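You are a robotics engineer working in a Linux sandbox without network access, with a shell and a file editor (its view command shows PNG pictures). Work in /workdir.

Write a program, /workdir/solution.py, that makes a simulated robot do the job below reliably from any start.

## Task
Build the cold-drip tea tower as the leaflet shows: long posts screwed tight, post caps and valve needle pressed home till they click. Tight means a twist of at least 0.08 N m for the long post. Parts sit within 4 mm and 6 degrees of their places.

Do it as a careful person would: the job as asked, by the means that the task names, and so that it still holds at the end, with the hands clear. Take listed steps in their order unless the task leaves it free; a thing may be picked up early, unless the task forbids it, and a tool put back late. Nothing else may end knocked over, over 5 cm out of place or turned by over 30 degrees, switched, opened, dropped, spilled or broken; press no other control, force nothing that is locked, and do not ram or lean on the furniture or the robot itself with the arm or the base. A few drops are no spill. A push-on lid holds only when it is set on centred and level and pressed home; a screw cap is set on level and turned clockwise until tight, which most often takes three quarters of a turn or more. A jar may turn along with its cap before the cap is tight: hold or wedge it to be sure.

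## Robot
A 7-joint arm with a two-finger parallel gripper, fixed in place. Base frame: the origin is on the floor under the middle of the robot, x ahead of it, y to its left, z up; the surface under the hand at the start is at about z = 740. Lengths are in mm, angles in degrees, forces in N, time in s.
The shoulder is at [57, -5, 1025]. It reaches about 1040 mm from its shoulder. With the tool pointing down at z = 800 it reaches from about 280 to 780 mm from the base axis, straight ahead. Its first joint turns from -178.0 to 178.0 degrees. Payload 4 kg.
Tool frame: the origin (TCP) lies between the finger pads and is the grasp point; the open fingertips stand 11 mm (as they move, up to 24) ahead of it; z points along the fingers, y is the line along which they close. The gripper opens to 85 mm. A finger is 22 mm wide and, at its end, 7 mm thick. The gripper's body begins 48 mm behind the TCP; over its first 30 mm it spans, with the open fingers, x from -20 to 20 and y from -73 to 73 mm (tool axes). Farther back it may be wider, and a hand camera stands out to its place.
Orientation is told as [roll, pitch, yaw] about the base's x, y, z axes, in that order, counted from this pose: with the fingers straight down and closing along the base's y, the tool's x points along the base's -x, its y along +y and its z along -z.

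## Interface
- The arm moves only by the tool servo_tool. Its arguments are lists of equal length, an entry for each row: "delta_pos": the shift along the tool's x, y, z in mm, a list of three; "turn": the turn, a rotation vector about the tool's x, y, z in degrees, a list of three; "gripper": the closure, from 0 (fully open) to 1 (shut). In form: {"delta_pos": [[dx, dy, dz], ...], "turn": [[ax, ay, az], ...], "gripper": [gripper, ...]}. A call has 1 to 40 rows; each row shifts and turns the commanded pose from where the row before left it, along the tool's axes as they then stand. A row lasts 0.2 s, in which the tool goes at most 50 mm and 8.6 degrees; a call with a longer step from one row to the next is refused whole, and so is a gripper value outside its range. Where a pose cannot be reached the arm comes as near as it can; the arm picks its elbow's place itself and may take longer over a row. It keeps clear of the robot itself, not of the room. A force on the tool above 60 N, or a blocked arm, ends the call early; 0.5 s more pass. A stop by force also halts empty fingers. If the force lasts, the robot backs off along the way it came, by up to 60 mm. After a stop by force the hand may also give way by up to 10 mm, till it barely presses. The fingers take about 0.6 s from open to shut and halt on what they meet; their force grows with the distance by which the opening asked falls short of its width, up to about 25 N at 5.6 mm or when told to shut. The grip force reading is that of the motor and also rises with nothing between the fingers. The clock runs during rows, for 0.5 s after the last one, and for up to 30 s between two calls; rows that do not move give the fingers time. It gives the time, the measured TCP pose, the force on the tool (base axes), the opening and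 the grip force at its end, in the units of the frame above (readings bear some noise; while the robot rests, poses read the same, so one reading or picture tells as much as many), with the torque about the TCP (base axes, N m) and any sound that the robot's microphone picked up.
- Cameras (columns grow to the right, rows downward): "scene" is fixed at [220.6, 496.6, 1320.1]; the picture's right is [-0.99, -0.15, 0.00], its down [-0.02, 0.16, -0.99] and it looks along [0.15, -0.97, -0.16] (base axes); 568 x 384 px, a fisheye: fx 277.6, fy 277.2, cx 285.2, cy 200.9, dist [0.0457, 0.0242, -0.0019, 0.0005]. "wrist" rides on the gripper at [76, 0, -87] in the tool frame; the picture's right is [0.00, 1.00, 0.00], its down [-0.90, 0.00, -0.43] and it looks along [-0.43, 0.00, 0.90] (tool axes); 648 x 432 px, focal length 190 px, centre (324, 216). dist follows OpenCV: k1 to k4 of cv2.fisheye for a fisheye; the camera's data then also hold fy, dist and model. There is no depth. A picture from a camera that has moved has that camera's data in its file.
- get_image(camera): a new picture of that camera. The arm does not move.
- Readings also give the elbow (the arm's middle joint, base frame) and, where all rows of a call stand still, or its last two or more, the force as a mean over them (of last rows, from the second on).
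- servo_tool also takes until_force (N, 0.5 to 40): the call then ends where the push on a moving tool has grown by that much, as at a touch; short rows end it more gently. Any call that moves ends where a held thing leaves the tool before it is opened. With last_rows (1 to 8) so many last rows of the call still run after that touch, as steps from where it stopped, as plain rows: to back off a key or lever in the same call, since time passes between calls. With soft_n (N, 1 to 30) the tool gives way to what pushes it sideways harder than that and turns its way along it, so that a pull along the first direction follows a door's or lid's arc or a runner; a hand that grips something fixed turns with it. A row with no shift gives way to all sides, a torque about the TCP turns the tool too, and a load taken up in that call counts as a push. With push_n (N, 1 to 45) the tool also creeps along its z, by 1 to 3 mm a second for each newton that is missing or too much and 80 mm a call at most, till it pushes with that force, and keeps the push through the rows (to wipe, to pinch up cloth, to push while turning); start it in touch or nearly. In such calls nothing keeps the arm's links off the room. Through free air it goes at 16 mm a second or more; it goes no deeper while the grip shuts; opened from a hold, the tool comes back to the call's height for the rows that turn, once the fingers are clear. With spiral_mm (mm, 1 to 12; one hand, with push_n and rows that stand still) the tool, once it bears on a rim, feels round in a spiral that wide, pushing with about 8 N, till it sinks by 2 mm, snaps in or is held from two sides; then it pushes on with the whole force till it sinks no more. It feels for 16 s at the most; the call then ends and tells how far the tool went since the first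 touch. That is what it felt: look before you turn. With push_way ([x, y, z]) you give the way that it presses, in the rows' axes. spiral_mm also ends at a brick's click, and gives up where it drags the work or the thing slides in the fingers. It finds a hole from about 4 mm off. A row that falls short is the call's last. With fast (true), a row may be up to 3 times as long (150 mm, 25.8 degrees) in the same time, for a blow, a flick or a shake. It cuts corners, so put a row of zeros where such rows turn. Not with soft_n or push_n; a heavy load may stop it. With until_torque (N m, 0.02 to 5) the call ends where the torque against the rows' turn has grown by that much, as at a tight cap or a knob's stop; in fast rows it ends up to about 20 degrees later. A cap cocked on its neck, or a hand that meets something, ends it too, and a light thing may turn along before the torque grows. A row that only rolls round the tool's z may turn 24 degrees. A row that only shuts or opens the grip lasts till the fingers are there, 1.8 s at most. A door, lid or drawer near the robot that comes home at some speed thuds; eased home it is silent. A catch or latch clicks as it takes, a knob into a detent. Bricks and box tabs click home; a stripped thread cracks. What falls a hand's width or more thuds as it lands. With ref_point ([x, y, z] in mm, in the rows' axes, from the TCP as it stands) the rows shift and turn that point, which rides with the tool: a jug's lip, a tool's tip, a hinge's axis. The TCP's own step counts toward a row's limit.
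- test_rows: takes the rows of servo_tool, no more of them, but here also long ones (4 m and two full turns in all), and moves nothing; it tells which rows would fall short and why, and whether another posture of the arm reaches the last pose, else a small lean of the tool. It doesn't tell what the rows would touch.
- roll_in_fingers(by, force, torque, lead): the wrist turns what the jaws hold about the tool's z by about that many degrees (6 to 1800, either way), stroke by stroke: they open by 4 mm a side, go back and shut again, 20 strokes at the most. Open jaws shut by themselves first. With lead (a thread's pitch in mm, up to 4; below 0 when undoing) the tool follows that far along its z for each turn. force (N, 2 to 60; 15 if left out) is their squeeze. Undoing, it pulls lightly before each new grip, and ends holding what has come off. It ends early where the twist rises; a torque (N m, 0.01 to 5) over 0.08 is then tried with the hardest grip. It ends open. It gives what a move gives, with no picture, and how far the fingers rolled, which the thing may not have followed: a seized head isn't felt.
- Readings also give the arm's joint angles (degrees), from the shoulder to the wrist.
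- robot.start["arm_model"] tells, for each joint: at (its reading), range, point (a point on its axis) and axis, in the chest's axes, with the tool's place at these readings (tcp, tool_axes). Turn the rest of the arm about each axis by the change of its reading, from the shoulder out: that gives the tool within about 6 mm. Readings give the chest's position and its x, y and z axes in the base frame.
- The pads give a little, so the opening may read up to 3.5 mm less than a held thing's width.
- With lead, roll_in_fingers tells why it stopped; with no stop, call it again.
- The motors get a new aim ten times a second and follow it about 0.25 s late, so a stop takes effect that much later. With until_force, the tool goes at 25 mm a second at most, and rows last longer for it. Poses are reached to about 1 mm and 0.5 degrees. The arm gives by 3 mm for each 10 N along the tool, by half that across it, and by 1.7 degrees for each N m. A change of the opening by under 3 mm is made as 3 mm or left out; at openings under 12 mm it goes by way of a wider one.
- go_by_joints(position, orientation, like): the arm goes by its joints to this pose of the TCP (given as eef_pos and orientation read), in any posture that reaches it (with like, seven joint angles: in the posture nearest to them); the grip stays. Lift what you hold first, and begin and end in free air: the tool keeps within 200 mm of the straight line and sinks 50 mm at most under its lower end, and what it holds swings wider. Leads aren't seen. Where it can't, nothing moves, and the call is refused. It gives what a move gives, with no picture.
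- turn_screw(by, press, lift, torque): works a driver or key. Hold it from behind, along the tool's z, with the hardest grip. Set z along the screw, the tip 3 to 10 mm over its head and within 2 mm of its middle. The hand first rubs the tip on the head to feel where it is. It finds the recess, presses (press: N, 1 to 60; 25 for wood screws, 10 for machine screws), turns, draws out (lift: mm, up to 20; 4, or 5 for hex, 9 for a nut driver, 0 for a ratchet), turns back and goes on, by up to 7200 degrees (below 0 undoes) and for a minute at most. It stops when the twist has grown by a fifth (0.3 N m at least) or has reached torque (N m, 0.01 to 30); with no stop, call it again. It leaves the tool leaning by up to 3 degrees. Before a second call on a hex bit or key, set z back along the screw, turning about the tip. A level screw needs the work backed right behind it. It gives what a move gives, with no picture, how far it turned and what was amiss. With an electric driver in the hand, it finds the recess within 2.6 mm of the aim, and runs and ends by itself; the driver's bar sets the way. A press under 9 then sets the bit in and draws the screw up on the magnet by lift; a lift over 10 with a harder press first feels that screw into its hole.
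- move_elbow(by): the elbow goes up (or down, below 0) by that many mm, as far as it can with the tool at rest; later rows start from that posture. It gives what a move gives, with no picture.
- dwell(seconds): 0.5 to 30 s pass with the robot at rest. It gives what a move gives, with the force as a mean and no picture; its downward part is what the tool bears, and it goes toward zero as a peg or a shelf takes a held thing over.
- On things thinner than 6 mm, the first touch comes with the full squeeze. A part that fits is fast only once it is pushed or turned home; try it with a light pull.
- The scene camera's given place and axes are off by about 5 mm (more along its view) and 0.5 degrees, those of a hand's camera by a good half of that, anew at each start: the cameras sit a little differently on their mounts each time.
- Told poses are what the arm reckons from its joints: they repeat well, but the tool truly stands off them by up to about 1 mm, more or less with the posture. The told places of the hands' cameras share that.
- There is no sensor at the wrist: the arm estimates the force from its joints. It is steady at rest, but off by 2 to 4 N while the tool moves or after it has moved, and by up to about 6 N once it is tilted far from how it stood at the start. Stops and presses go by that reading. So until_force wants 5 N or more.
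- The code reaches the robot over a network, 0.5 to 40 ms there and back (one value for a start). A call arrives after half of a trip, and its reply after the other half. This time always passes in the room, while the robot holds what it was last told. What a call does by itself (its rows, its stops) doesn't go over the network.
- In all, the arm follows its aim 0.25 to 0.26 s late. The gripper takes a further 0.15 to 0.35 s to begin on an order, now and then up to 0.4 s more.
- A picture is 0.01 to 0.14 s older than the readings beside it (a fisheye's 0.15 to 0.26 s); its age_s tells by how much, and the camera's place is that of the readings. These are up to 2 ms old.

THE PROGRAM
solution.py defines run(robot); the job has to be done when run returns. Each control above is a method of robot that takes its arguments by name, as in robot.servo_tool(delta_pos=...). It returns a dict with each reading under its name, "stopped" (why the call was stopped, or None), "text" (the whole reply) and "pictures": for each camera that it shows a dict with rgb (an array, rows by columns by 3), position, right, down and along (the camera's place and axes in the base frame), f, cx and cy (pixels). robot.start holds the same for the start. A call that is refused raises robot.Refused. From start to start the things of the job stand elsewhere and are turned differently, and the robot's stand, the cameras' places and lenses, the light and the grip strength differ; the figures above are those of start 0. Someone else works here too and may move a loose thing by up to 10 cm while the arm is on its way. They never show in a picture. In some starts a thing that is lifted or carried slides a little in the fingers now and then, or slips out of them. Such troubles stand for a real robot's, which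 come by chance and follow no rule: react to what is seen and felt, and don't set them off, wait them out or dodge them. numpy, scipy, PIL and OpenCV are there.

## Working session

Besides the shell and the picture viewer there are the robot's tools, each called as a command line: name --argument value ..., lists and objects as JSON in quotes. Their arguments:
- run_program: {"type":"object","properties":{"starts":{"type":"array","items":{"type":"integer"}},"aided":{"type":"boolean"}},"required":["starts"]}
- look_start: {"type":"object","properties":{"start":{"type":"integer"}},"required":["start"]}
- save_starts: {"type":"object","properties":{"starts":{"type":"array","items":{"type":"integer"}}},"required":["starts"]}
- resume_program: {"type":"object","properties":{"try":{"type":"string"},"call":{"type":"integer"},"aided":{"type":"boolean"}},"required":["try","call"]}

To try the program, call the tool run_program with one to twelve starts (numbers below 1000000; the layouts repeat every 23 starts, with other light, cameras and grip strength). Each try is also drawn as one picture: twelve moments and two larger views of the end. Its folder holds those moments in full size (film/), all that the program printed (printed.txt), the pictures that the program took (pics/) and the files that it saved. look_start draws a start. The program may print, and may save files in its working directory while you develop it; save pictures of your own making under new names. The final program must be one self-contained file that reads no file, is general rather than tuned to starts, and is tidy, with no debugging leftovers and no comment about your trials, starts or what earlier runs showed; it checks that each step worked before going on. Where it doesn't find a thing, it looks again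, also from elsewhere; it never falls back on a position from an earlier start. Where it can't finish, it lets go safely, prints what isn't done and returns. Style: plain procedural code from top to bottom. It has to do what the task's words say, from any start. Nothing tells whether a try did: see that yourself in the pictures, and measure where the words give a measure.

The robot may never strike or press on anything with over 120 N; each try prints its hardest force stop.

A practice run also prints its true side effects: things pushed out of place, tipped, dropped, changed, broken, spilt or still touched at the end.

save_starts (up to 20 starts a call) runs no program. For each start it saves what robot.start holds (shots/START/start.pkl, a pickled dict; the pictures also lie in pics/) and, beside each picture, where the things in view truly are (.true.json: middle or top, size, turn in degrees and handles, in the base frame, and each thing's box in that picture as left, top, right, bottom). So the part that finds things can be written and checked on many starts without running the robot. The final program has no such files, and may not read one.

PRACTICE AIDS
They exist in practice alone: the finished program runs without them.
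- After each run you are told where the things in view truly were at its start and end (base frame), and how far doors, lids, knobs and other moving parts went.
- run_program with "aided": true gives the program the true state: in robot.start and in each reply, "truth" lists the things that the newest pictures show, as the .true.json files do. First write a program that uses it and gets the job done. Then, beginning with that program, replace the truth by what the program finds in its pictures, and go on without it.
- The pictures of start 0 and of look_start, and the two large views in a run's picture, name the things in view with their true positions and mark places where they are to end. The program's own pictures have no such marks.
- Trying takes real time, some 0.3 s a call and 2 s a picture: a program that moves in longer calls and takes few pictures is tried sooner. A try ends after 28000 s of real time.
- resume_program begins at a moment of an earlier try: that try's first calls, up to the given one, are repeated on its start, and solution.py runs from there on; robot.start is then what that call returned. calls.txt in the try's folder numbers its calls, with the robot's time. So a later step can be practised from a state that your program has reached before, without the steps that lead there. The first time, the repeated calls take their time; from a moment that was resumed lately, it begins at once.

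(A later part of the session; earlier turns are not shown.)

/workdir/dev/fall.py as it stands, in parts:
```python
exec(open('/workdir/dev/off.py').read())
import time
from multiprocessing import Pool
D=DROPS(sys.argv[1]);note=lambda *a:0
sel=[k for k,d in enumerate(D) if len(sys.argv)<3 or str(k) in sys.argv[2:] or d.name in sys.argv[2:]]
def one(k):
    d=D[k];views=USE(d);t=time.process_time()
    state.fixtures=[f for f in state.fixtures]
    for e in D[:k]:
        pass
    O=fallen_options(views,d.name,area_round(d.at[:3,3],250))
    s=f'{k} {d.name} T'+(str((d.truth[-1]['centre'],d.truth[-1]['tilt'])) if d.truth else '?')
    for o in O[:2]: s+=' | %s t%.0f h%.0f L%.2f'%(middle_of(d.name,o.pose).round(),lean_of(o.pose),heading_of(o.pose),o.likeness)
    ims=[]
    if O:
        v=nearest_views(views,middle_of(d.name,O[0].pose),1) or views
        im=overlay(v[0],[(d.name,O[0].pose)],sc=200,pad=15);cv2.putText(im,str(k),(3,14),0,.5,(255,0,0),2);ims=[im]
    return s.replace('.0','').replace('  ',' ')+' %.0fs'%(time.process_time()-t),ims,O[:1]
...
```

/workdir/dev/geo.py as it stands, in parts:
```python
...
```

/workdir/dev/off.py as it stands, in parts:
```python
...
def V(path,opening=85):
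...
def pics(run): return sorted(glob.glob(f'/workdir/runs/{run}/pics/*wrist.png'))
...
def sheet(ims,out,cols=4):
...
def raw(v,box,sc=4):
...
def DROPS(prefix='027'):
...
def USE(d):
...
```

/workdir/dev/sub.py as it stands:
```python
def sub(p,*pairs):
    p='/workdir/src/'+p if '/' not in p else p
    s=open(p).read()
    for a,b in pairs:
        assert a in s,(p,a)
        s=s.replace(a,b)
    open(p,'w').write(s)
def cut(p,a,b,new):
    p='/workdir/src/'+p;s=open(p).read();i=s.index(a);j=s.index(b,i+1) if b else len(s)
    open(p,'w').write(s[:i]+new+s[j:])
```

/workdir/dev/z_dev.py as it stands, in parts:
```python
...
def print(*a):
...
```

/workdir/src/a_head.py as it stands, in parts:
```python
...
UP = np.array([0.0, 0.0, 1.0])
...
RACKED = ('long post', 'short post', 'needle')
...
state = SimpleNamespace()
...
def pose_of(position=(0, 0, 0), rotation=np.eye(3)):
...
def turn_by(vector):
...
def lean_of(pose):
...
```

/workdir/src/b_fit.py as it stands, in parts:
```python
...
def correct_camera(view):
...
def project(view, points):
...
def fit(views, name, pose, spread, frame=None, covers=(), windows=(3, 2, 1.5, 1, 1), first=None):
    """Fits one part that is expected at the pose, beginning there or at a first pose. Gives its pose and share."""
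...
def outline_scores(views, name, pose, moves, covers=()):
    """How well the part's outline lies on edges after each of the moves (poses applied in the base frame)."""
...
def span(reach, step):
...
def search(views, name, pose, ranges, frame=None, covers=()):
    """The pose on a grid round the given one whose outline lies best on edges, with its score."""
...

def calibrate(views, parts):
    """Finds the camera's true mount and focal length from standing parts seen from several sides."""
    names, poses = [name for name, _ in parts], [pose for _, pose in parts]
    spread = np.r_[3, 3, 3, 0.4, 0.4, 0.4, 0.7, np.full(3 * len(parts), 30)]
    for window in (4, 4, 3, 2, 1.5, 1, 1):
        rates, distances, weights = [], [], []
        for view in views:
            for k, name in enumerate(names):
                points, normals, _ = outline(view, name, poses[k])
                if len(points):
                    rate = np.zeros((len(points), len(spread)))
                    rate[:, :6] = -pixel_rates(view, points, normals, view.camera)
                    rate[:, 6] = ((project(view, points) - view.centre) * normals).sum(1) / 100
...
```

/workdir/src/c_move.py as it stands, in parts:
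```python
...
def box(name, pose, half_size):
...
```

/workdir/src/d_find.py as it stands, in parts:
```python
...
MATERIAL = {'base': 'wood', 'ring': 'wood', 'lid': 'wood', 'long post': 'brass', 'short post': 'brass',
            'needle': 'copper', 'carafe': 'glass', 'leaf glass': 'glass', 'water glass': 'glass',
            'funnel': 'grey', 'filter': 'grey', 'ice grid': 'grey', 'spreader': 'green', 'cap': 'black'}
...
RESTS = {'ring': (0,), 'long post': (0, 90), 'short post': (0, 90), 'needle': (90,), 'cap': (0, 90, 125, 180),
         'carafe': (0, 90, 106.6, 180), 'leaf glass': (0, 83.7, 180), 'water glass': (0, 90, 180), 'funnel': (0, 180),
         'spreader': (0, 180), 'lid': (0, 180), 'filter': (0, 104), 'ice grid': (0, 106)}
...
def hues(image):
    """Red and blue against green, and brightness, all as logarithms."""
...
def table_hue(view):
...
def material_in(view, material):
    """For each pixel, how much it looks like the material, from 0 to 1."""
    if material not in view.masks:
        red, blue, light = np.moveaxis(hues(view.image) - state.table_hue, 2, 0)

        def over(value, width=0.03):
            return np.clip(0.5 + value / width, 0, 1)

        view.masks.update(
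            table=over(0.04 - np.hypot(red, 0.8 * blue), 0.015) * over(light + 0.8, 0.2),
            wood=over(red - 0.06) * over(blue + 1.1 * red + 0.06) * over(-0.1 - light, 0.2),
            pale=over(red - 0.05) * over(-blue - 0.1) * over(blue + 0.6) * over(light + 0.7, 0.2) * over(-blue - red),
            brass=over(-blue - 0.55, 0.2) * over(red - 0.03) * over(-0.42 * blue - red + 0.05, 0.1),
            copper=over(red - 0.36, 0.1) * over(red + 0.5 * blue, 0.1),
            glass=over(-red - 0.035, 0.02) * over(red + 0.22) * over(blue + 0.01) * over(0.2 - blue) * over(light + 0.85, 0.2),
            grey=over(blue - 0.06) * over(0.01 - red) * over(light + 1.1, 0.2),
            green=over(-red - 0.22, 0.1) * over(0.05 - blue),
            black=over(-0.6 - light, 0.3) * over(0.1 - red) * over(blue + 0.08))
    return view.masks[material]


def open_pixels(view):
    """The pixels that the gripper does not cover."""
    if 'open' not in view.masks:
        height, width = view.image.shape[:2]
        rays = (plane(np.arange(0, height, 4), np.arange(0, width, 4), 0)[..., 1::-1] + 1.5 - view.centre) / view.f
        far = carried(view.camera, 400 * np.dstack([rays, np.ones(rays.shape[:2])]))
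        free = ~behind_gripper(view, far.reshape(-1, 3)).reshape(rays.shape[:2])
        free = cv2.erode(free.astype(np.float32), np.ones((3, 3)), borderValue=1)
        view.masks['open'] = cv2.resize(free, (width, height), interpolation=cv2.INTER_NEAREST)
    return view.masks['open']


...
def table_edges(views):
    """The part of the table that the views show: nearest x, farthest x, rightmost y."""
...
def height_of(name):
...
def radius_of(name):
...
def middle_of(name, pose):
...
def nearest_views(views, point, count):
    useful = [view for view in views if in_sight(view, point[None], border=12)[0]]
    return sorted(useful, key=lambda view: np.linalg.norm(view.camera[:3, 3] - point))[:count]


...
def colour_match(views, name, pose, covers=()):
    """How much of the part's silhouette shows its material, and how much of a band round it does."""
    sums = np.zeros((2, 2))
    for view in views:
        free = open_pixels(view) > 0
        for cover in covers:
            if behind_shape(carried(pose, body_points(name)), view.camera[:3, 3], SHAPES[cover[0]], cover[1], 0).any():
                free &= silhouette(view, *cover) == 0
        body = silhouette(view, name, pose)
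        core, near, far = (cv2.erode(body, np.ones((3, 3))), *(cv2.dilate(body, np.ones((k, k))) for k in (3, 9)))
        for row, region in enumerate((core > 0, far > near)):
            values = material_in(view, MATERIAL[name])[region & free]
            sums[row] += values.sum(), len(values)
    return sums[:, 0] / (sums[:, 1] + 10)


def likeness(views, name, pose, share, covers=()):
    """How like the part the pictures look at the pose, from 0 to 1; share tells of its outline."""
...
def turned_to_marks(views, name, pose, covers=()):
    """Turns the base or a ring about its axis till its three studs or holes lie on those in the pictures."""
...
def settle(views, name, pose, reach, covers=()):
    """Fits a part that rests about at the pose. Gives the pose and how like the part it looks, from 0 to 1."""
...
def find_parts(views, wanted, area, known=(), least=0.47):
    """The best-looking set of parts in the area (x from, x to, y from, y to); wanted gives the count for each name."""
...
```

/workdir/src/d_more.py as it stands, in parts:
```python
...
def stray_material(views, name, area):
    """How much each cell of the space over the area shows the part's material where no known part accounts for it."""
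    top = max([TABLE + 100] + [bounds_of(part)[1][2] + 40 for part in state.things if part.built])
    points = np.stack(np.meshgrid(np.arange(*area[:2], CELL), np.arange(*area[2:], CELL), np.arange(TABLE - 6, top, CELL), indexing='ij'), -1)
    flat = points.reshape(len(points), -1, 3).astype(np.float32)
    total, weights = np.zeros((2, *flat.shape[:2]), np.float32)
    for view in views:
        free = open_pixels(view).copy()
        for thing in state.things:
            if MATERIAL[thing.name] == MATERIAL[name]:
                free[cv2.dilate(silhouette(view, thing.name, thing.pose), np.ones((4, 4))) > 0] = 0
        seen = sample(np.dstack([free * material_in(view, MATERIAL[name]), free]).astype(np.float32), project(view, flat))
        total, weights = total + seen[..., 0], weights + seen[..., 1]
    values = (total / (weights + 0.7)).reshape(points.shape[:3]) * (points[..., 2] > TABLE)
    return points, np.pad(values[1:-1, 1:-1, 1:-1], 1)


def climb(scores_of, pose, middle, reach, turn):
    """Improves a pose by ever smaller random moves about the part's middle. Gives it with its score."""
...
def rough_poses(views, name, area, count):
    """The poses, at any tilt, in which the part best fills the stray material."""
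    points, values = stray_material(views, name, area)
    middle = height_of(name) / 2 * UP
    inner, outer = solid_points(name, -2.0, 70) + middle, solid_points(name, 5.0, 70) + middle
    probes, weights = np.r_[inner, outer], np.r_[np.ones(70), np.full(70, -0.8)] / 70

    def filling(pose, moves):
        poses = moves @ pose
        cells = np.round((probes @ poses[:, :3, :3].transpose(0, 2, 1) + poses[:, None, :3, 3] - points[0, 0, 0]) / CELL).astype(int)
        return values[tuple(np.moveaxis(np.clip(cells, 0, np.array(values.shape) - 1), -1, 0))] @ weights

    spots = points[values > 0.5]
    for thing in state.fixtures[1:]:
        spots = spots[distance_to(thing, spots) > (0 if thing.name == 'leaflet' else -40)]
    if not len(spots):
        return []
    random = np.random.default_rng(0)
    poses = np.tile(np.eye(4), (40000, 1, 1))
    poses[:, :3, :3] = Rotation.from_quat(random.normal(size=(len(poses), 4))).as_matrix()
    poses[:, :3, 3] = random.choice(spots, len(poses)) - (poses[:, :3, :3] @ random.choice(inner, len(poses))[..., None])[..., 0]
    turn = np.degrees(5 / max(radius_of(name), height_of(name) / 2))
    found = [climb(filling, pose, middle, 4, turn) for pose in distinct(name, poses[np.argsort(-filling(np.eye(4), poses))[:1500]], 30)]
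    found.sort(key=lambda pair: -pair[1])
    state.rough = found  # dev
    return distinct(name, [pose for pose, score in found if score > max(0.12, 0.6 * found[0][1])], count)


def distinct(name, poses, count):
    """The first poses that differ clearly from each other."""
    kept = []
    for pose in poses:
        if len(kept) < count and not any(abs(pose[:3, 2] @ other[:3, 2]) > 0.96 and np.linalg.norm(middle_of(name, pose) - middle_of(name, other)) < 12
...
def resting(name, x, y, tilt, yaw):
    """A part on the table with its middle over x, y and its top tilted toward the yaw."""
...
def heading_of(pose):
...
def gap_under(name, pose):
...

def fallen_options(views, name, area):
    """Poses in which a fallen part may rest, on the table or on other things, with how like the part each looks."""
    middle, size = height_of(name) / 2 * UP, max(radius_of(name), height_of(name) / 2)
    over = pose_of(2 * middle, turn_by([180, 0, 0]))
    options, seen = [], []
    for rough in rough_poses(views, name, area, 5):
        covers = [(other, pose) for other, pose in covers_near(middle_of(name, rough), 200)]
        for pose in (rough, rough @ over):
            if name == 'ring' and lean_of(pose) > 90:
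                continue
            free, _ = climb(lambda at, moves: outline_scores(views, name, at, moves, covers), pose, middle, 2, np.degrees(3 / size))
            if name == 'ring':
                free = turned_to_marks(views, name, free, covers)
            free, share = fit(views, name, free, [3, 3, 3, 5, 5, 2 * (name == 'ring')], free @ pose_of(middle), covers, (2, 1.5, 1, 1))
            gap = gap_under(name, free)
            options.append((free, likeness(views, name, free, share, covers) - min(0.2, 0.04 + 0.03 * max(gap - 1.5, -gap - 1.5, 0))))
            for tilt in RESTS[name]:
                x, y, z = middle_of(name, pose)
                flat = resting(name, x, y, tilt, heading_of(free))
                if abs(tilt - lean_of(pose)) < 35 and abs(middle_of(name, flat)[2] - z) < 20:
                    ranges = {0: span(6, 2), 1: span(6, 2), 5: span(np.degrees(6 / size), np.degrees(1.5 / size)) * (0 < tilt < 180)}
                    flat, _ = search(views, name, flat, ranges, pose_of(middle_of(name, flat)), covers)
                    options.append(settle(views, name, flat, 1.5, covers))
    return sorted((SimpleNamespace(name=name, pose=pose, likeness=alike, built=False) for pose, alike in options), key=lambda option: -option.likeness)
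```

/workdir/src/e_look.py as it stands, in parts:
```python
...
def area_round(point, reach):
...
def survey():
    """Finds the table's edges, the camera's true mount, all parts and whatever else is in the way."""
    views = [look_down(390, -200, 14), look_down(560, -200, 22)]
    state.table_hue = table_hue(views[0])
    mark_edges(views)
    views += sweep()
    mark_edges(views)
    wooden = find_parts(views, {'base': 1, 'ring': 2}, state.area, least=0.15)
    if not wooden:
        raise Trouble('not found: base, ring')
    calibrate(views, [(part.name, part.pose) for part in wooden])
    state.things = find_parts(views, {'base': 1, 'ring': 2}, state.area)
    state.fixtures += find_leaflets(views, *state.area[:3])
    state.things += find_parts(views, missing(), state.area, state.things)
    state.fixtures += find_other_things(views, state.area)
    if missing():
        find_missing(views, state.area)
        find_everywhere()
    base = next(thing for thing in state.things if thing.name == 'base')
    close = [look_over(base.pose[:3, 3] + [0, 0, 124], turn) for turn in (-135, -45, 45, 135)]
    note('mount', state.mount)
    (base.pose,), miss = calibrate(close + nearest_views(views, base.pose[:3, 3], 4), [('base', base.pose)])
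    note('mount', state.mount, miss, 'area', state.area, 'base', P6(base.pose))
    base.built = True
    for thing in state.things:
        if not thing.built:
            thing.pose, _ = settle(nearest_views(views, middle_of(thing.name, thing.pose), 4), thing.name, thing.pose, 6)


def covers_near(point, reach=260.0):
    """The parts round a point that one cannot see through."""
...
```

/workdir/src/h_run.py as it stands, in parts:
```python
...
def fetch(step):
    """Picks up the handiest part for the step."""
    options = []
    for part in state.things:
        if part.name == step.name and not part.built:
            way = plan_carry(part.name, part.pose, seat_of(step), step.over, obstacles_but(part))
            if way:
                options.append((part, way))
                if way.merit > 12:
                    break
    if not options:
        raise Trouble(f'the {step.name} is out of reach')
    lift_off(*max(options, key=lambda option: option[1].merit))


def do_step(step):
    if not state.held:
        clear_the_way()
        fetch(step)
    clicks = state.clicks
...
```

```bash
cd /workdir; cat > dev/q.py <<'E'
exec(open('/workdir/dev/off.py').read())
D=DROPS();ims=[]
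for k,mat in ((9,'grey'),(16,'grey'),(24,'grey'),(32,'grey'),(35,'grey'),(0,'copper'),(48,'wood'),(40,'green')):
    d=D[k];views=USE(d);c=np.array(d.truth[-1]['centre'],float) if d.truth else np.array([528,22,767.])
    for v in (views[0],views[3]):
        p=project(v,c[None])[0].astype(int);r=45 if k!=48 else 90;b=(max(p[0]-r,0),max(p[1]-r,0),p[0]+r,p[1]+r);sc=2.6*45/r
        a=raw(v,b,sc);h=hues(v.image)-state.table_hue;h=h[b[1]:b[3],b[0]:b[2]]
        col=np.clip(128+h[...,[1,2,0]]*[500,100,500],0,255).astype(np.uint8)
        m=(255*material_in(v,mat)[b[1]:b[3],b[0]:b[2]]).astype(np.uint8)
        ims+=[a,cv2.resize(col,None,fx=sc,fy=sc),cv2.resize(np.dstack([m]*3),None,fx=sc,fy=sc)]
        if mat=='grey':
            sel=(h[...,2]<-.15)&(h[...,0]<.1);print(k,np.percentile(h[sel],[10,50,90],axis=0).T.round(2).tolist())
sheet(ims,'v/a.png',6)
E
python dev/q.py
```

```text
9 [[-0.01, 0.0, 0.03], [-0.05, -0.01, 0.01], [-1.04, -0.81, -0.36]]
9 [[-0.02, 0.01, 0.02], [-0.06, -0.01, 0.02], [-1.59, -0.72, -0.34]]
16 [[-0.03, -0.01, 0.0], [0.0, 0.02, 0.04], [-0.54, -0.3, -0.18]]
16 [[-0.03, -0.01, 0.01], [-0.01, 0.01, 0.07], [-0.6, -0.39, -0.19]]
24 [[-0.03, -0.0, 0.01], [-0.02, 0.0, 0.03], [-0.88, -0.4, -0.21]]
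24 [[-0.04, -0.01, 0.01], [-0.02, -0.0, 0.05], [-0.91, -0.49, -0.25]]
32 [[-0.01, 0.0, 0.01], [-0.03, -0.01, 0.0], [-0.75, -0.45, -0.24]]
32 [[-0.01, 0.0, 0.01], [-0.02, 0.0, 0.03], [-0.75, -0.54, -0.3]]
35 [[-0.01, 0.0, 0.01], [-0.01, 0.0, 0.02], [-0.67, -0.31, -0.18]]
35 [[-0.03, -0.01, 0.01], [-0.02, -0.0, 0.02], [-1.57, -0.56, -0.32]]
```

View /workdir/v/a.png

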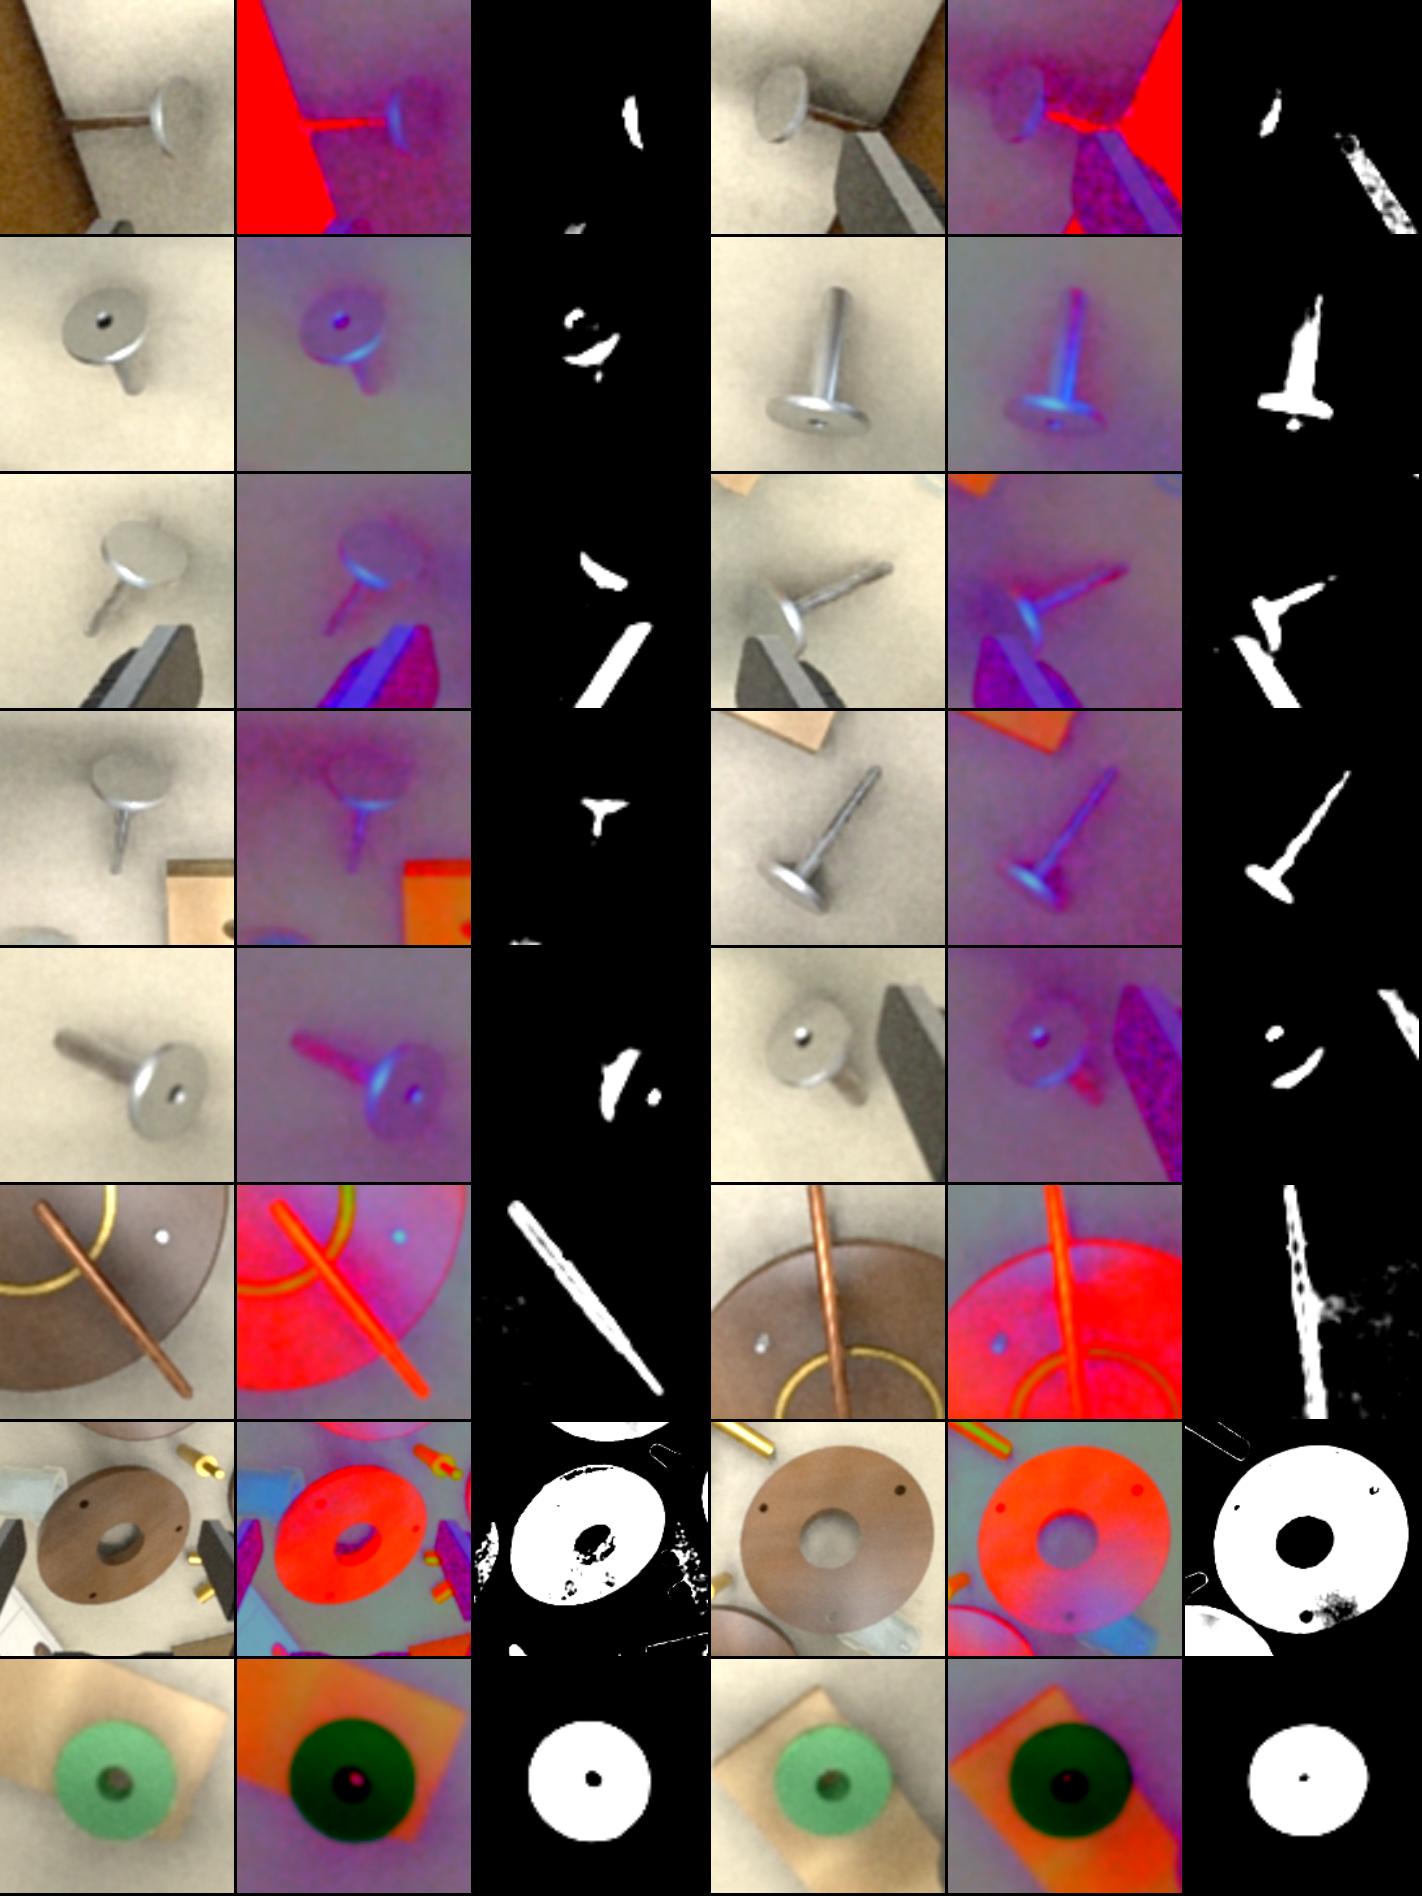

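```bash
cd /workdir; python - <<'E'
exec(open('/workdir/dev/sub.py').read())
sub('d_find.py',("""            black=over(-0.6 - light, 0.3) * over(0.1 - red) * over(blue + 0.08))
""","""            black=over(-0.6 - light, 0.3) * over(0.1 - red) * over(blue + 0.08))
        around = cv2.medianBlur(np.clip(160 + 80 * light, 0, 255).astype(np.uint8), 61) / 80 - 2
        mirrored = over(around - light - 0.14, 0.1) * over(0.12 - red, 0.06) * over(red + 0.12) * over(light + 1.5, 0.2)
        view.masks['steel'] = np.maximum(view.masks['grey'], mirrored).astype(np.float32)
"""),("def open_pixels(view):","""def material_of(name, fallen):
    \"\"\"Upright steel looks grey; on its side it mirrors the table and only stands out as darker.\"\"\"
    return 'steel' if fallen and name in ('filter', 'ice grid') else MATERIAL[name]


def open_pixels(view):"""),
("values = material_in(view, MATERIAL[name])[region & free]","values = material_in(view, material_of(name, lean_of(pose) > 20))[region & free]"))
sub('d_more.py',("if MATERIAL[thing.name] == MATERIAL[name]:","if MATERIAL[thing.name] == MATERIAL[name] or MATERIAL[name] == 'grey' and thing.name not in RACKED:"),
("free * material_in(view, MATERIAL[name])","free * material_in(view, material_of(name, True))"),
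("""    found.sort(key=lambda pair: -pair[1])
    state.rough = found  # dev
    return distinct(name, [pose for pose, score in found if score > max(0.12, 0.6 * found[0][1])], count)
""","""    found.sort(key=lambda pair: -pair[1])
    state.rough = found  # dev
    best = distinct(name, [pose for pose, score in found if score > max(0.1, 0.5 * found[0][1])], count)
    flipped = [pose @ pose_of(2 * middle, turn_by([180, 0, 0])) for pose in best]
    if name == 'ring':
        return [pose for pose in best + flipped if lean_of(pose) < 90]
    slides = pose_of() + np.outer(span(30, 2), np.eye(16)[11]).reshape(-1, 4, 4)
    return best + [(pose @ slides)[filling(np.eye(4), pose @ slides).argmax()] if radius_of(name) < 10 else pose for pose in flipped]
"""))
cut('d_more.py',"    over = pose_of(2 * middle, turn_by([180, 0, 0]))\n    options","    return sorted(","""    options = []
    for pose in rough_poses(views, name, area, 6):
        covers = covers_near(middle_of(name, pose), 200)
        free, _ = climb(lambda at, moves: outline_scores(views, name, at, moves, covers), pose, middle, 2, np.degrees(3 / size))
        if name == 'ring':
            free = turned_to_marks(views, name, free, covers)
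        free, share = fit(views, name, free, [3, 3, 3, 5, 5, 2 * (name == 'ring')], free @ pose_of(middle), covers, (3, 2, 1.5, 1, 1))
        gap = gap_under(name, free)
        options.append((free, likeness(views, name, free, share, covers) - min(0.2, 0.04 + 0.03 * max(abs(gap) - 1.5, 0))))
        for tilt in RESTS[name]:
            x, y, z = middle_of(name, pose)
            flat = resting(name, x, y, tilt, heading_of(free))
            if abs(tilt - lean_of(pose)) < 35 and abs(middle_of(name, flat)[2] - z) < 20:
                ranges = {0: span(6, 2), 1: span(6, 2), 5: span(np.degrees(6 / size), np.degrees(1.5 / size)) * (0 < tilt < 180)}
                flat, _ = search(views, name, flat, ranges, pose_of(middle_of(name, flat)), covers)
                options.append(settle(views, name, flat, 1.5, covers))
""")
E
sed -i 's/^    for o in O\[:2\]: s+=/    O2=O[:1]+[o for o in O if o.pose[:3,2]@O[0].pose[:3,2]<.9 or np.linalg.norm((o.pose-O[0].pose)[:3,3])>6][:1]\n    for o in O2: s+=/' dev/fall.py
OMP_NUM_THREADS=1 OPENBLAS_NUM_THREADS=1 python dev/fall.py 027 filter "ice grid" "short post" "long post" needle 48 40
cat > dev/q.py <<'E'
exec(open('/workdir/dev/off.py').read())
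D=DROPS()
for k in (48,40,12):
    d=D[k];views=USE(d);R=rough_poses(views,d.name,area_round(d.at[:3,3],250),6)
    print(k,d.truth[-1]['centre'],d.truth[-1]['tilt'])
    for p,s in state.rough[:5]: print('  ',middle_of(d.name,p).round(),round(lean_of(p)),round(heading_of(p)),round(s,2))
E
python dev/q.py
```

```text
0 needle T? | [529. 23. 770.] t97 h82 L0.46 | [529. 22. 771.] t84 h-98 L0.44 2s
4 long post T? | [527. 395. 817.] t180 h23 L0.40 | [527. 395. 800.] t180 h25 L0.38 2s
6 short post T([562, 335, 791], 0) | [562. 335. 793.] t1 h-87 L0.58 | [562. 335. 788.] t180 h-105 L0.51 2s
7 short post T([562, 335, 791], 0) | [490. 312. 786.] t0 h-123 L0.82 | [562. 335. 793.] t0 h-117 L0.56 2s
9 filter T([441, -601, 752], 104) | [ 441. -602. 752.] t104 h-94 L0.23 | [ 591. -414. 752.] t104 h80 L0.14 2s
12 long post T([516, 301, 821], 0) | [566. 339. 761.] t6 h-134 L0.37 | [564. 336. 761.] t3 h-132 L0.36 2s
15 long post T([539, 174, 821], 0) | [539. 174. 794.] t180 h114 L0.53 | [539. 174. 810.] t180 h-77 L0.38 2s
16 ice grid T([865, -181, 756], 106) | [ 864. -181. 756.] t106 h38 L0.49 | [ 872. -187. 756.] t106 h59 L0.24 2s
24 filter T([599, -560, 752], 104) | [ 599. -560. 752.] t104 h-41 L0.40 | [ 330. -370. 752.] t104 h-101 L0.17 3s
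25 short post T([553, 331, 791], 0) | [503. 318. 786.] t0 h98 L0.52 | [504. 319. 783.] t180 h92 L0.38 2s
27 ice grid T([798, -227, 773], 0) | [ 795. -227. 773.] t0 h157 L0.44 | [ 786. -227. 773.] t0 h57 L0.26 2s
32 filter T([591, -512, 752], 104) | [ 590. -512. 752.] t104 h-14 L0.33 | [ 554. -524. 752.] t104 h-129 L0.19 2s
35 ice grid T([356, -406, 756], 106) | [428. -74. 756.] t106 h18 L0.16 | [436. -76. 756.] t106 h-132 L0.14 3s
36 long post T([462, 618, 748], 90) | [462. 617. 750.] t91 h145 L0.78 | [485. 601. 750.] t89 h-35 L0.48 3s
37 needle T? | [336. 686. 744.] t90 h-155 L0.10 | [360. 691. 744.] t90 h5 L0.10 2s
38 short post T([465, 341, 748], 90) | [489. 347. 748.] t90 h15 L0.75 | [465. 341. 748.] t90 h-166 L0.66 3s
40 spreader T([567, -208, 766], 0) | [ 567. -208. 769.] t143 h-152 L0.32 | [ 564. -209. 765.] t34 h15 L0.22 3s
41 short post T([442, 190, 785], 0) | [489. 347. 748.] t90 h15 L0.69 | [465. 341. 748.] t90 h-165 L0.61 3s
46 filter T([579, -52, 752], 104) | [581. -52. 752.] t104 h89 L0.31 | [543. -55. 752.] t104 h-175 L0.16 3s
47 long post T([422, 341, 760], 82) | [447. 328. 756.] t99 h-27 L0.50 | [447. 329. 748.] t90 h-28 L0.49 3s
48 ring T([544, 229, 777], 23) | [544. 229. 777.] t23 h124 L0.86 | [546. 228. 747.] t0 h105 L0.13 3s
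48 [544.0, 229.0, 777.0] 23
   [561. 241. 752.] 1 -145 0.59
   [553. 231. 751.] 2 -78 0.57
   [545. 250. 749.] 178 121 0.57
   [539. 237. 749.] 179 161 0.54
   [547. 225. 749.] 179 32 0.53
40 [567.0, -208.0, 766.0] 0
   [ 577. -196.  761.] 70 -128 0.66
   [ 583. -210.  761.] 75 178 0.66
   [ 582. -205.  761.] 70 -165 0.66
   [ 582. -208.  759.] 63 -172 0.66
   [ 555. -215.  761.] 66 23 0.65
12 [516.0, 301.0, 821.0] 0
   [569. 345. 763.] 19 -128 0.47
   [561. 335. 802.] 168 56 0.46
   [563. 336. 781.] 7 -126 0.46
   [556. 329. 814.] 162 51 0.45
   [562. 338. 765.] 2 -89 0.45
```

```bash
cd /workdir; python - <<'E'
exec(open('/workdir/dev/sub.py').read())
cut('d_more.py',"def fallen_options(",None,'''def fit_freely(views, name, pose, covers):
    """Fits a part at any tilt; if it then rests on the table, it is set there exactly."""
    frame = pose @ pose_of(height_of(name) / 2 * UP)
    if name == 'ring':
        pose = turned_to_marks(views, name, fit(views, name, pose, [5, 5, 5, 10, 10, 0], frame, covers, (4, 4, 3, 2))[0], covers)
    pose, share = fit(views, name, pose, [3, 3, 3, 5, 5, 2 * (name == 'ring')], frame, covers, (3, 2, 1.5, 1, 1))
    misfit = abs(gap_under(name, pose))
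    options = [(pose, likeness(views, name, pose, share, covers) * np.interp(misfit, [1.5, 5, 12], [0.92, 0.75, 0.4]))]
    x, y, z = middle_of(name, pose)
    for tilt in RESTS[name]:
        flat = resting(name, x, y, tilt, heading_of(pose))
        if abs(tilt - lean_of(pose)) < 15 and abs(middle_of(name, flat)[2] - z) < 8:
            options.append(settle(views, name, flat, 1.5, covers))
    return max(options, key=lambda pair: pair[1])


def fallen_options(views, name, area):
    """Poses in which a fallen part may rest, on the table or on other things, with how like the part each looks."""
    middle, size = height_of(name) / 2 * UP, max(radius_of(name), height_of(name) / 2)
    starts = []
    for pose in rough_poses(views, name, area, 6):
        covers = covers_near(middle_of(name, pose), 200)
        starts.append(climb(lambda at, moves: outline_scores(views, name, at, moves, covers), pose, middle, 2, np.degrees(3 / size)))
        for tilt in RESTS[name]:
            if abs(tilt - lean_of(pose)) < (35 if size > radius_of(name) else 90):
                flat = resting(name, *middle_of(name, pose)[:2], tilt, heading_of(pose))
                ranges = {0: span(7.5, 2.5), 1: span(7.5, 2.5), 2: [0, 8, 15, 24, 30], 5: span(np.degrees(5 / size), np.degrees(2.5 / size)) * (0 < tilt < 180)}
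                starts.append(search(views, name, flat, ranges, pose_of(middle_of(name, flat)), covers))
    options = []
    for pose, _ in sorted(starts, key=lambda pair: -pair[1])[:16]:
        pose, alike = fit_freely(views, name, pose, covers_near(middle_of(name, pose), 200))
        options.append(SimpleNamespace(name=name, pose=pose, likeness=alike, built=False))
    return sorted(options, key=lambda option: -option.likeness)
''')
sub('d_more.py',("2: [0, 8, 15, 24, 30], 5: span(np.degrees(5 / size), np.degrees(2.5 / size)) * (0 < tilt < 180)}","2: [0, 8, 15, 24, 30],\n                          5: np.degrees(span(5 * (0 < tilt < 180), 2.5) / size)}"))
E
OMP_NUM_THREADS=1 OPENBLAS_NUM_THREADS=1 python dev/fall.py 027 filter "ice grid" 38 15 47 0 48 40 5 31 43 29 20 21 28
```

```text
0 needle T? | [529. 23. 770.] t97 h82 L0.46 | [529. 22. 771.] t84 h-98 L0.45 3s
5 spreader T([514, -214, 751], 8) | [ 515. -215. 749.] t0 h112 L0.75 | [ 515. -215. 758.] t172 h52 L0.71 4s
9 filter T([441, -601, 752], 104) | [ 434. -599. 752.] t104 h-110 L0.20 | [ 455. -597. 752.] t104 h-70 L0.19 3s
15 long post T([539, 174, 821], 0) | [539. 174. 821.] t0 h-180 L0.71 | [539. 174. 811.] t180 h-100 L0.30 3s
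16 ice grid T([865, -181, 756], 106) | [ 864. -181. 756.] t106 h38 L0.49 | [ 872. -187. 756.] t106 h59 L0.27 3s
20 cap T([470, -211, 750], 125) | [ 471. -211. 750.] t125 h-111 L0.88 | [ 473. -206. 754.] t61 h75 L0.73 3s
21 leaf glass T([689, -249, 776], 0) | [ 689. -249. 776.] t0 h-94 L0.87 | [ 681. -243. 783.] t23 h-29 L0.24 5s
24 filter T([599, -560, 752], 104) | [ 599. -560. 752.] t104 h-41 L0.40 | [ 330. -371. 752.] t104 h-101 L0.17 3s
27 ice grid T([798, -227, 773], 0) | [ 796. -227. 773.] t0 h-99 L0.50 | [ 787. -226. 773.] t17 h-7 L0.20 2s
28 carafe T([486, -253, 779], 0) | [ 485. -253. 779.] t0 h-105 L0.69 | [ 489. -246. 774.] t107 h64 L0.24 7s
29 cap T? | [ 456. -103. 749.] t90 h82 L0.46 | [ 455. -104. 750.] t0 h-116 L0.41 4s
31 lid T([479, -412, 748], 0) | [ 479. -412. 753.] t174 h168 L0.69 | [ 479. -412. 748.] t0 h21 L0.67 4s
32 filter T([591, -512, 752], 104) | [ 590. -512. 750.] t103 h-14 L0.34 | [ 554. -525. 752.] t104 h-129 L0.19 3s
35 ice grid T([356, -406, 756], 106) | [428. -75. 756.] t106 h17 L0.16 | [437. -72. 769.] t103 h-140 L0.11 3s
38 short post T([465, 341, 748], 90) | [489. 347. 748.] t90 h15 L0.73 | [465. 341. 748.] t90 h-166 L0.67 3s
40 spreader T([567, -208, 766], 0) | [ 567. -208. 769.] t143 h-152 L0.35 | [ 567. -208. 768.] t0 h63 L0.32 3s
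43 cap T([708, -1, 750], 180) | [708. -2. 756.] t22 h136 L0.50 | [709. -3. 752.] t126 h101 L0.41 3s
46 filter T([579, -52, 752], 104) | [581. -52. 752.] t104 h89 L0.31 | [449. -87. 781.] t30 h-22 L0.14 3s
47 long post T([422, 341, 760], 82) | [447. 329. 748.] t90 h-28 L0.50 | [439. 333. 748.] t90 h152 L0.46 3s
48 ring T([544, 229, 777], 23) | [544. 229. 777.] t23 h124 L0.83 | [546. 227. 771.] t18 h134 L0.31 4s
```

View /workdir/v/a.png

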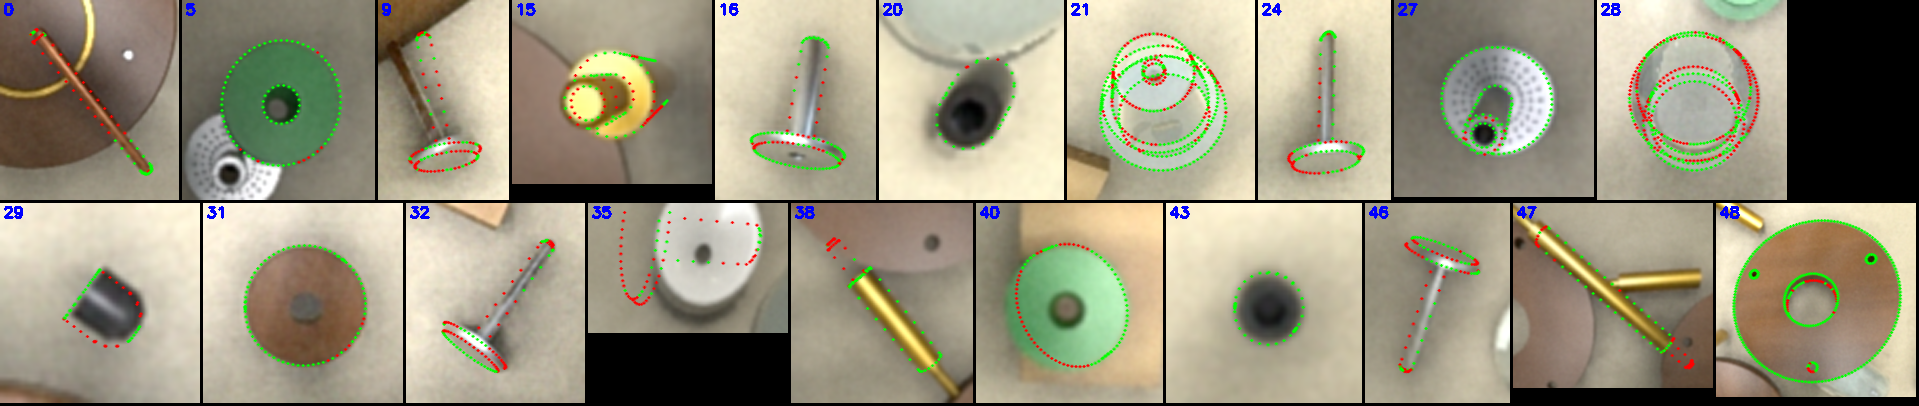

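```bash
cd /workdir; for f in runs/02[467]*/log.txt; do echo -n "$(echo $f | cut -d/ -f2) "; grep hover $f | sed 's/.*hover \[//; s/\]//' | awk '{x+=$1;y+=$2;a+=$4;n++; if($2*$2>m)m=$2*$2} END{if(n)printf "n %d x %.1f y %.1f maxy %.1f alike %.2f", n,x/n,y/n,sqrt(m),a/n}'; echo; grep "mount" $f | cut -c1-100; done; grep -h age_s runs/027_start49/pics/00[3-6]*wrist.json | head -3;  grep -h age_s runs/027_start57/pics/00[3-6]*wrist.json | head -3
```

```text
024_start46 n 12 x -0.9 y -4.4 maxy 5.2 alike 0.81
[38] mount [-1.43 -2.87  0.18 -0.09  0.07  0.21  0.16]
[38] mount [ 3.02 -1.64  0.89 -0.01  0.08  0.23 -0.28] 0.25 area (np.float64(268.0), np.float64(982.
024_start47 n 18 x -1.3 y -1.3 maxy 2.1 alike 0.86
[38] mount [-3.14 -1.29 -0.13 -0.09 -0.05 -0.17  0.22]
[38] mount [-1.34  0.23  0.64 -0.13 -0.1  -0.12 -0.11] 0.25 area (np.float64(328.0), np.float64(1018
024_start48 n 10 x -0.7 y 2.3 maxy 5.9 alike 0.79
[38] mount [ 4.06 -0.04 -4.48  0.19  0.28 -0.13  0.1 ]
[38] mount [ 0.63  1.1  -3.88  0.23  0.26 -0.14 -0.27] 0.25 area (np.float64(226.0), np.float64(928.
024_start49 n 21 x -0.9 y 1.7 maxy 2.4 alike 0.82
[38] mount [ 1.84  1.54 -0.88  0.1   0.22 -0.16  0.78]
[38] mount [-0.28  3.12  1.51  0.19  0.27 -0.18 -0.36] 0.25 area (np.float64(328.0), np.float64(1018
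026_start50 
026_start51 
026_start52 
026_start53 
026_start55 n 24 x 0.2 y 0.2 maxy 1.1 alike 0.86
[39] mount [-0.69 -1.83 -1.15 -0.17  0.06 -0.17 -0.91]
[39] mount [-1.28 -2.15 -2.93 -0.2   0.12 -0.19 -0.39] 0.24 area (np.float64(226.0), np.float64(928.
026_start57 n 21 x 0.3 y 2.7 maxy 4.6 alike 0.82
[116] mount [ 2.71 -1.67 -0.21  0.16  0.04 -0.37 -0.39]
[116] mount [-1.13 -2.42 -1.    0.06  0.06 -0.36 -0.45] 0.28 area (np.float64(220.0), np.float64(928
026_start59 
026_start60 n 24 x -0.6 y 0.7 maxy 1.6 alike 0.80
[38] mount [ 0.34  0.91  2.78  0.   -0.16 -0.27 -0.12]
[38] mount [-0.84  1.85  4.03  0.09 -0.12 -0.2  -0.7 ] 0.26 area (np.float64(274.0), np.float64(988.
027_start23 n 15 x 0.9 y 3.5 maxy 4.6 alike 0.85
[38] mount [ 4.68 -1.28  5.07 -0.09 -0.18 -0.24 -0.73]
[38] mount [ 1.24 -2.64  3.19 -0.13 -0.26 -0.24 -0.24] 0.26 area (np.float64(274.0), np.float64(982.
027_start26 n 10 x -0.3 y 3.8 maxy 5.2 alike 0.89
[38] mount [ 5.28 -2.16  4.01 -0.04  0.44 -0.06 -0.67]
[38] mount [ 0.58 -2.16  2.64 -0.13  0.4  -0.04 -0.38] 0.3 area (np.float64(322.0), np.float64(1018.
027_start49 n 10 x -1.0 y 4.8 maxy 6.7 alike 0.79
[38] mount [ 7.54  0.84 -0.64  0.11  0.22 -0.16  0.66]
[38] mount [ 0.21  0.57  0.07 -0.22  0.41 -0.06  0.13] 0.37 area (np.float64(328.0), np.float64(1018
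027_start57 n 16 x -0.1 y 0.8 maxy 1.4 alike 0.85
[38] mount [-0.13 -2.63 -1.15  0.11  0.05 -0.38 -0.12]
[38] mount [-1.28 -2.6  -1.06  0.04  0.13 -0.41 -0.39] 0.26 area (np.float64(220.0), np.float64(928.
{"position": [442.6, -200.8, 1061.8], "right": [0.0001, -1.0, 0.0008], "down": [-0.9797, 0.0, 0.2008], "along": [-0.2008, -0.0008, -0.9797], "f": 190.5, "cx": 324.0, "cy": 216.0, "age_s": 0.034}
{"position": [599.0, -198.9, 1068.1], "right": [0.0028, -1.0, 0.0028], "down": [-0.9981, -0.0027, 0.0621], "along": [-0.0621, -0.003, -0.9981], "f": 190.5, "cx": 324.0, "cy": 216.0, "age_s": 0.042}
{"position": [442.4, -200.3, 1062.2], "right": [-0.002, -1.0, -0.0016], "down": [-0.9801, 0.0016, 0.1988], "along": [-0.1988, 0.002, -0.9801], "f": 190.5, "cx": 324.0, "cy": 216.0, "age_s": 0.02}
{"position": [599.5, -199.2, 1067.1], "right": [-0.0012, -1.0, 0.003], "down": [-0.9978, 0.0014, 0.0661], "along": [-0.0661, -0.0029, -0.9978], "f": 190.5, "cx": 324.0, "cy": 216.0, "age_s": 0.041}
```

```bash
cd /workdir; python - <<'E'
exec(open('/workdir/dev/sub.py').read())
sub('b_fit.py',("""def calibrate(views, parts):
    \"\"\"Finds the camera's true mount and focal length from standing parts seen from several sides.\"\"\"""","""def calibrate(views, parts, sideways):
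    \"\"\"Finds the camera's true mount and focal length from standing parts; its sideways shift, which may be
    as large as given, shows only in views from several sides.\"\"\""""),
("np.r_[3, 3, 3, 0.4,","np.r_[sideways, 3, 3, 0.4,"),("for window in (4, 4, 3, 2, 1.5, 1, 1):","for window in (6, 5, 4, 4, 3, 3, 2, 1.5, 1, 1):"))
sub('e_look.py',("for part in wooden])","for part in wooden], 0.01)"),
("[('base', base.pose)])","[('base', base.pose)], 3.0)"),
("""    base.built = True
    for thing in state.things:
        if not thing.built:
""","""    base.built = True
    for view in views:
        correct_camera(view)
    for thing in state.things:
        if not thing.built:
"""))
E
cat > dev/q.py <<'E'
exec(open('/workdir/dev/off.py').read())
from multiprocessing import Pool
def one(run):
    F=pics(run)[1:];state.mount=np.zeros(7);views=[V(f) for f in F[:15]];close=[V(f) for f in F[15:19]]
    state.fixtures=[0];state.things=[];state.table_hue=table_hue(views[0])
    near,far,right=table_edges(views);state.area=(near,far,right,700);state.fixtures=[box('table',pose_of([600,0,690]),[2000,2000,50]),box('wall', pose_of([600, right - 505, 1000]), [2000, 500, 1000])]
    W=find_parts(views,{'base':1,'ring':2},state.area,least=.15);calibrate(views,[(p.name,p.pose) for p in W],.01);m1=state.mount.copy()
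    b=find_parts(views,{'base':1},state.area)[0]
    for v in close: correct_camera(v)
    (p,),miss=calibrate(close+nearest_views(views,b.pose[:3,3],4),[('base',b.pose)],3.)
    return run,m1,state.mount,round(miss,2),p[:2,3]
cv2.setNumThreads(1)
with Pool(2) as p:
    for r in p.map(one,['027_start49','024_start49','027_start23','027_start26','024_start46','024_start48','027_start57','026_start60']): print(*r)
E
OMP_NUM_THREADS=1 OPENBLAS_NUM_THREADS=1 python dev/q.py
```

```text
027_start49 [ 0.    0.87 -0.67  0.12  0.22 -0.16  0.67] [-0.15  3.42  1.3   0.25  0.25 -0.19 -0.25] 0.27 [579.83 -85.19]
024_start49 [ 0.    1.55 -0.85  0.11  0.22 -0.16  0.77] [-0.28  3.11  1.52  0.18  0.27 -0.18 -0.37] 0.25 [579.8  -85.19]
027_start23 [ 0.   -1.27  5.03 -0.1  -0.18 -0.24 -0.71] [ 1.24 -2.64  3.19 -0.13 -0.26 -0.24 -0.24] 0.26 [524.17 -44.02]
027_start26 [ 0.   -2.17  4.01 -0.04  0.44 -0.06 -0.67] [ 0.58 -2.17  2.63 -0.13  0.4  -0.04 -0.37] 0.29 [580.79 -84.56]
024_start46 [-0.   -2.86  0.19 -0.09  0.07  0.21  0.16] [ 3.03 -1.65  0.89 -0.01  0.08  0.23 -0.28] 0.25 [522.71 -43.8 ]
024_start48 [ 0.   -0.03 -4.55  0.19  0.28 -0.13  0.13] [ 0.67  1.3  -4.12  0.28  0.26 -0.19 -0.14] 0.26 [399.61 -90.91]
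027_start57 [-0.   -2.64 -1.15  0.1   0.05 -0.38 -0.12] [-1.28 -2.6  -1.06  0.04  0.13 -0.41 -0.39] 0.26 [433.29  69.64]
026_start60 [ 0.    0.9   2.76  0.   -0.16 -0.27 -0.12] [-0.84  1.85  4.03  0.09 -0.12 -0.2  -0.7 ] 0.26 [514.75  29.95]
```

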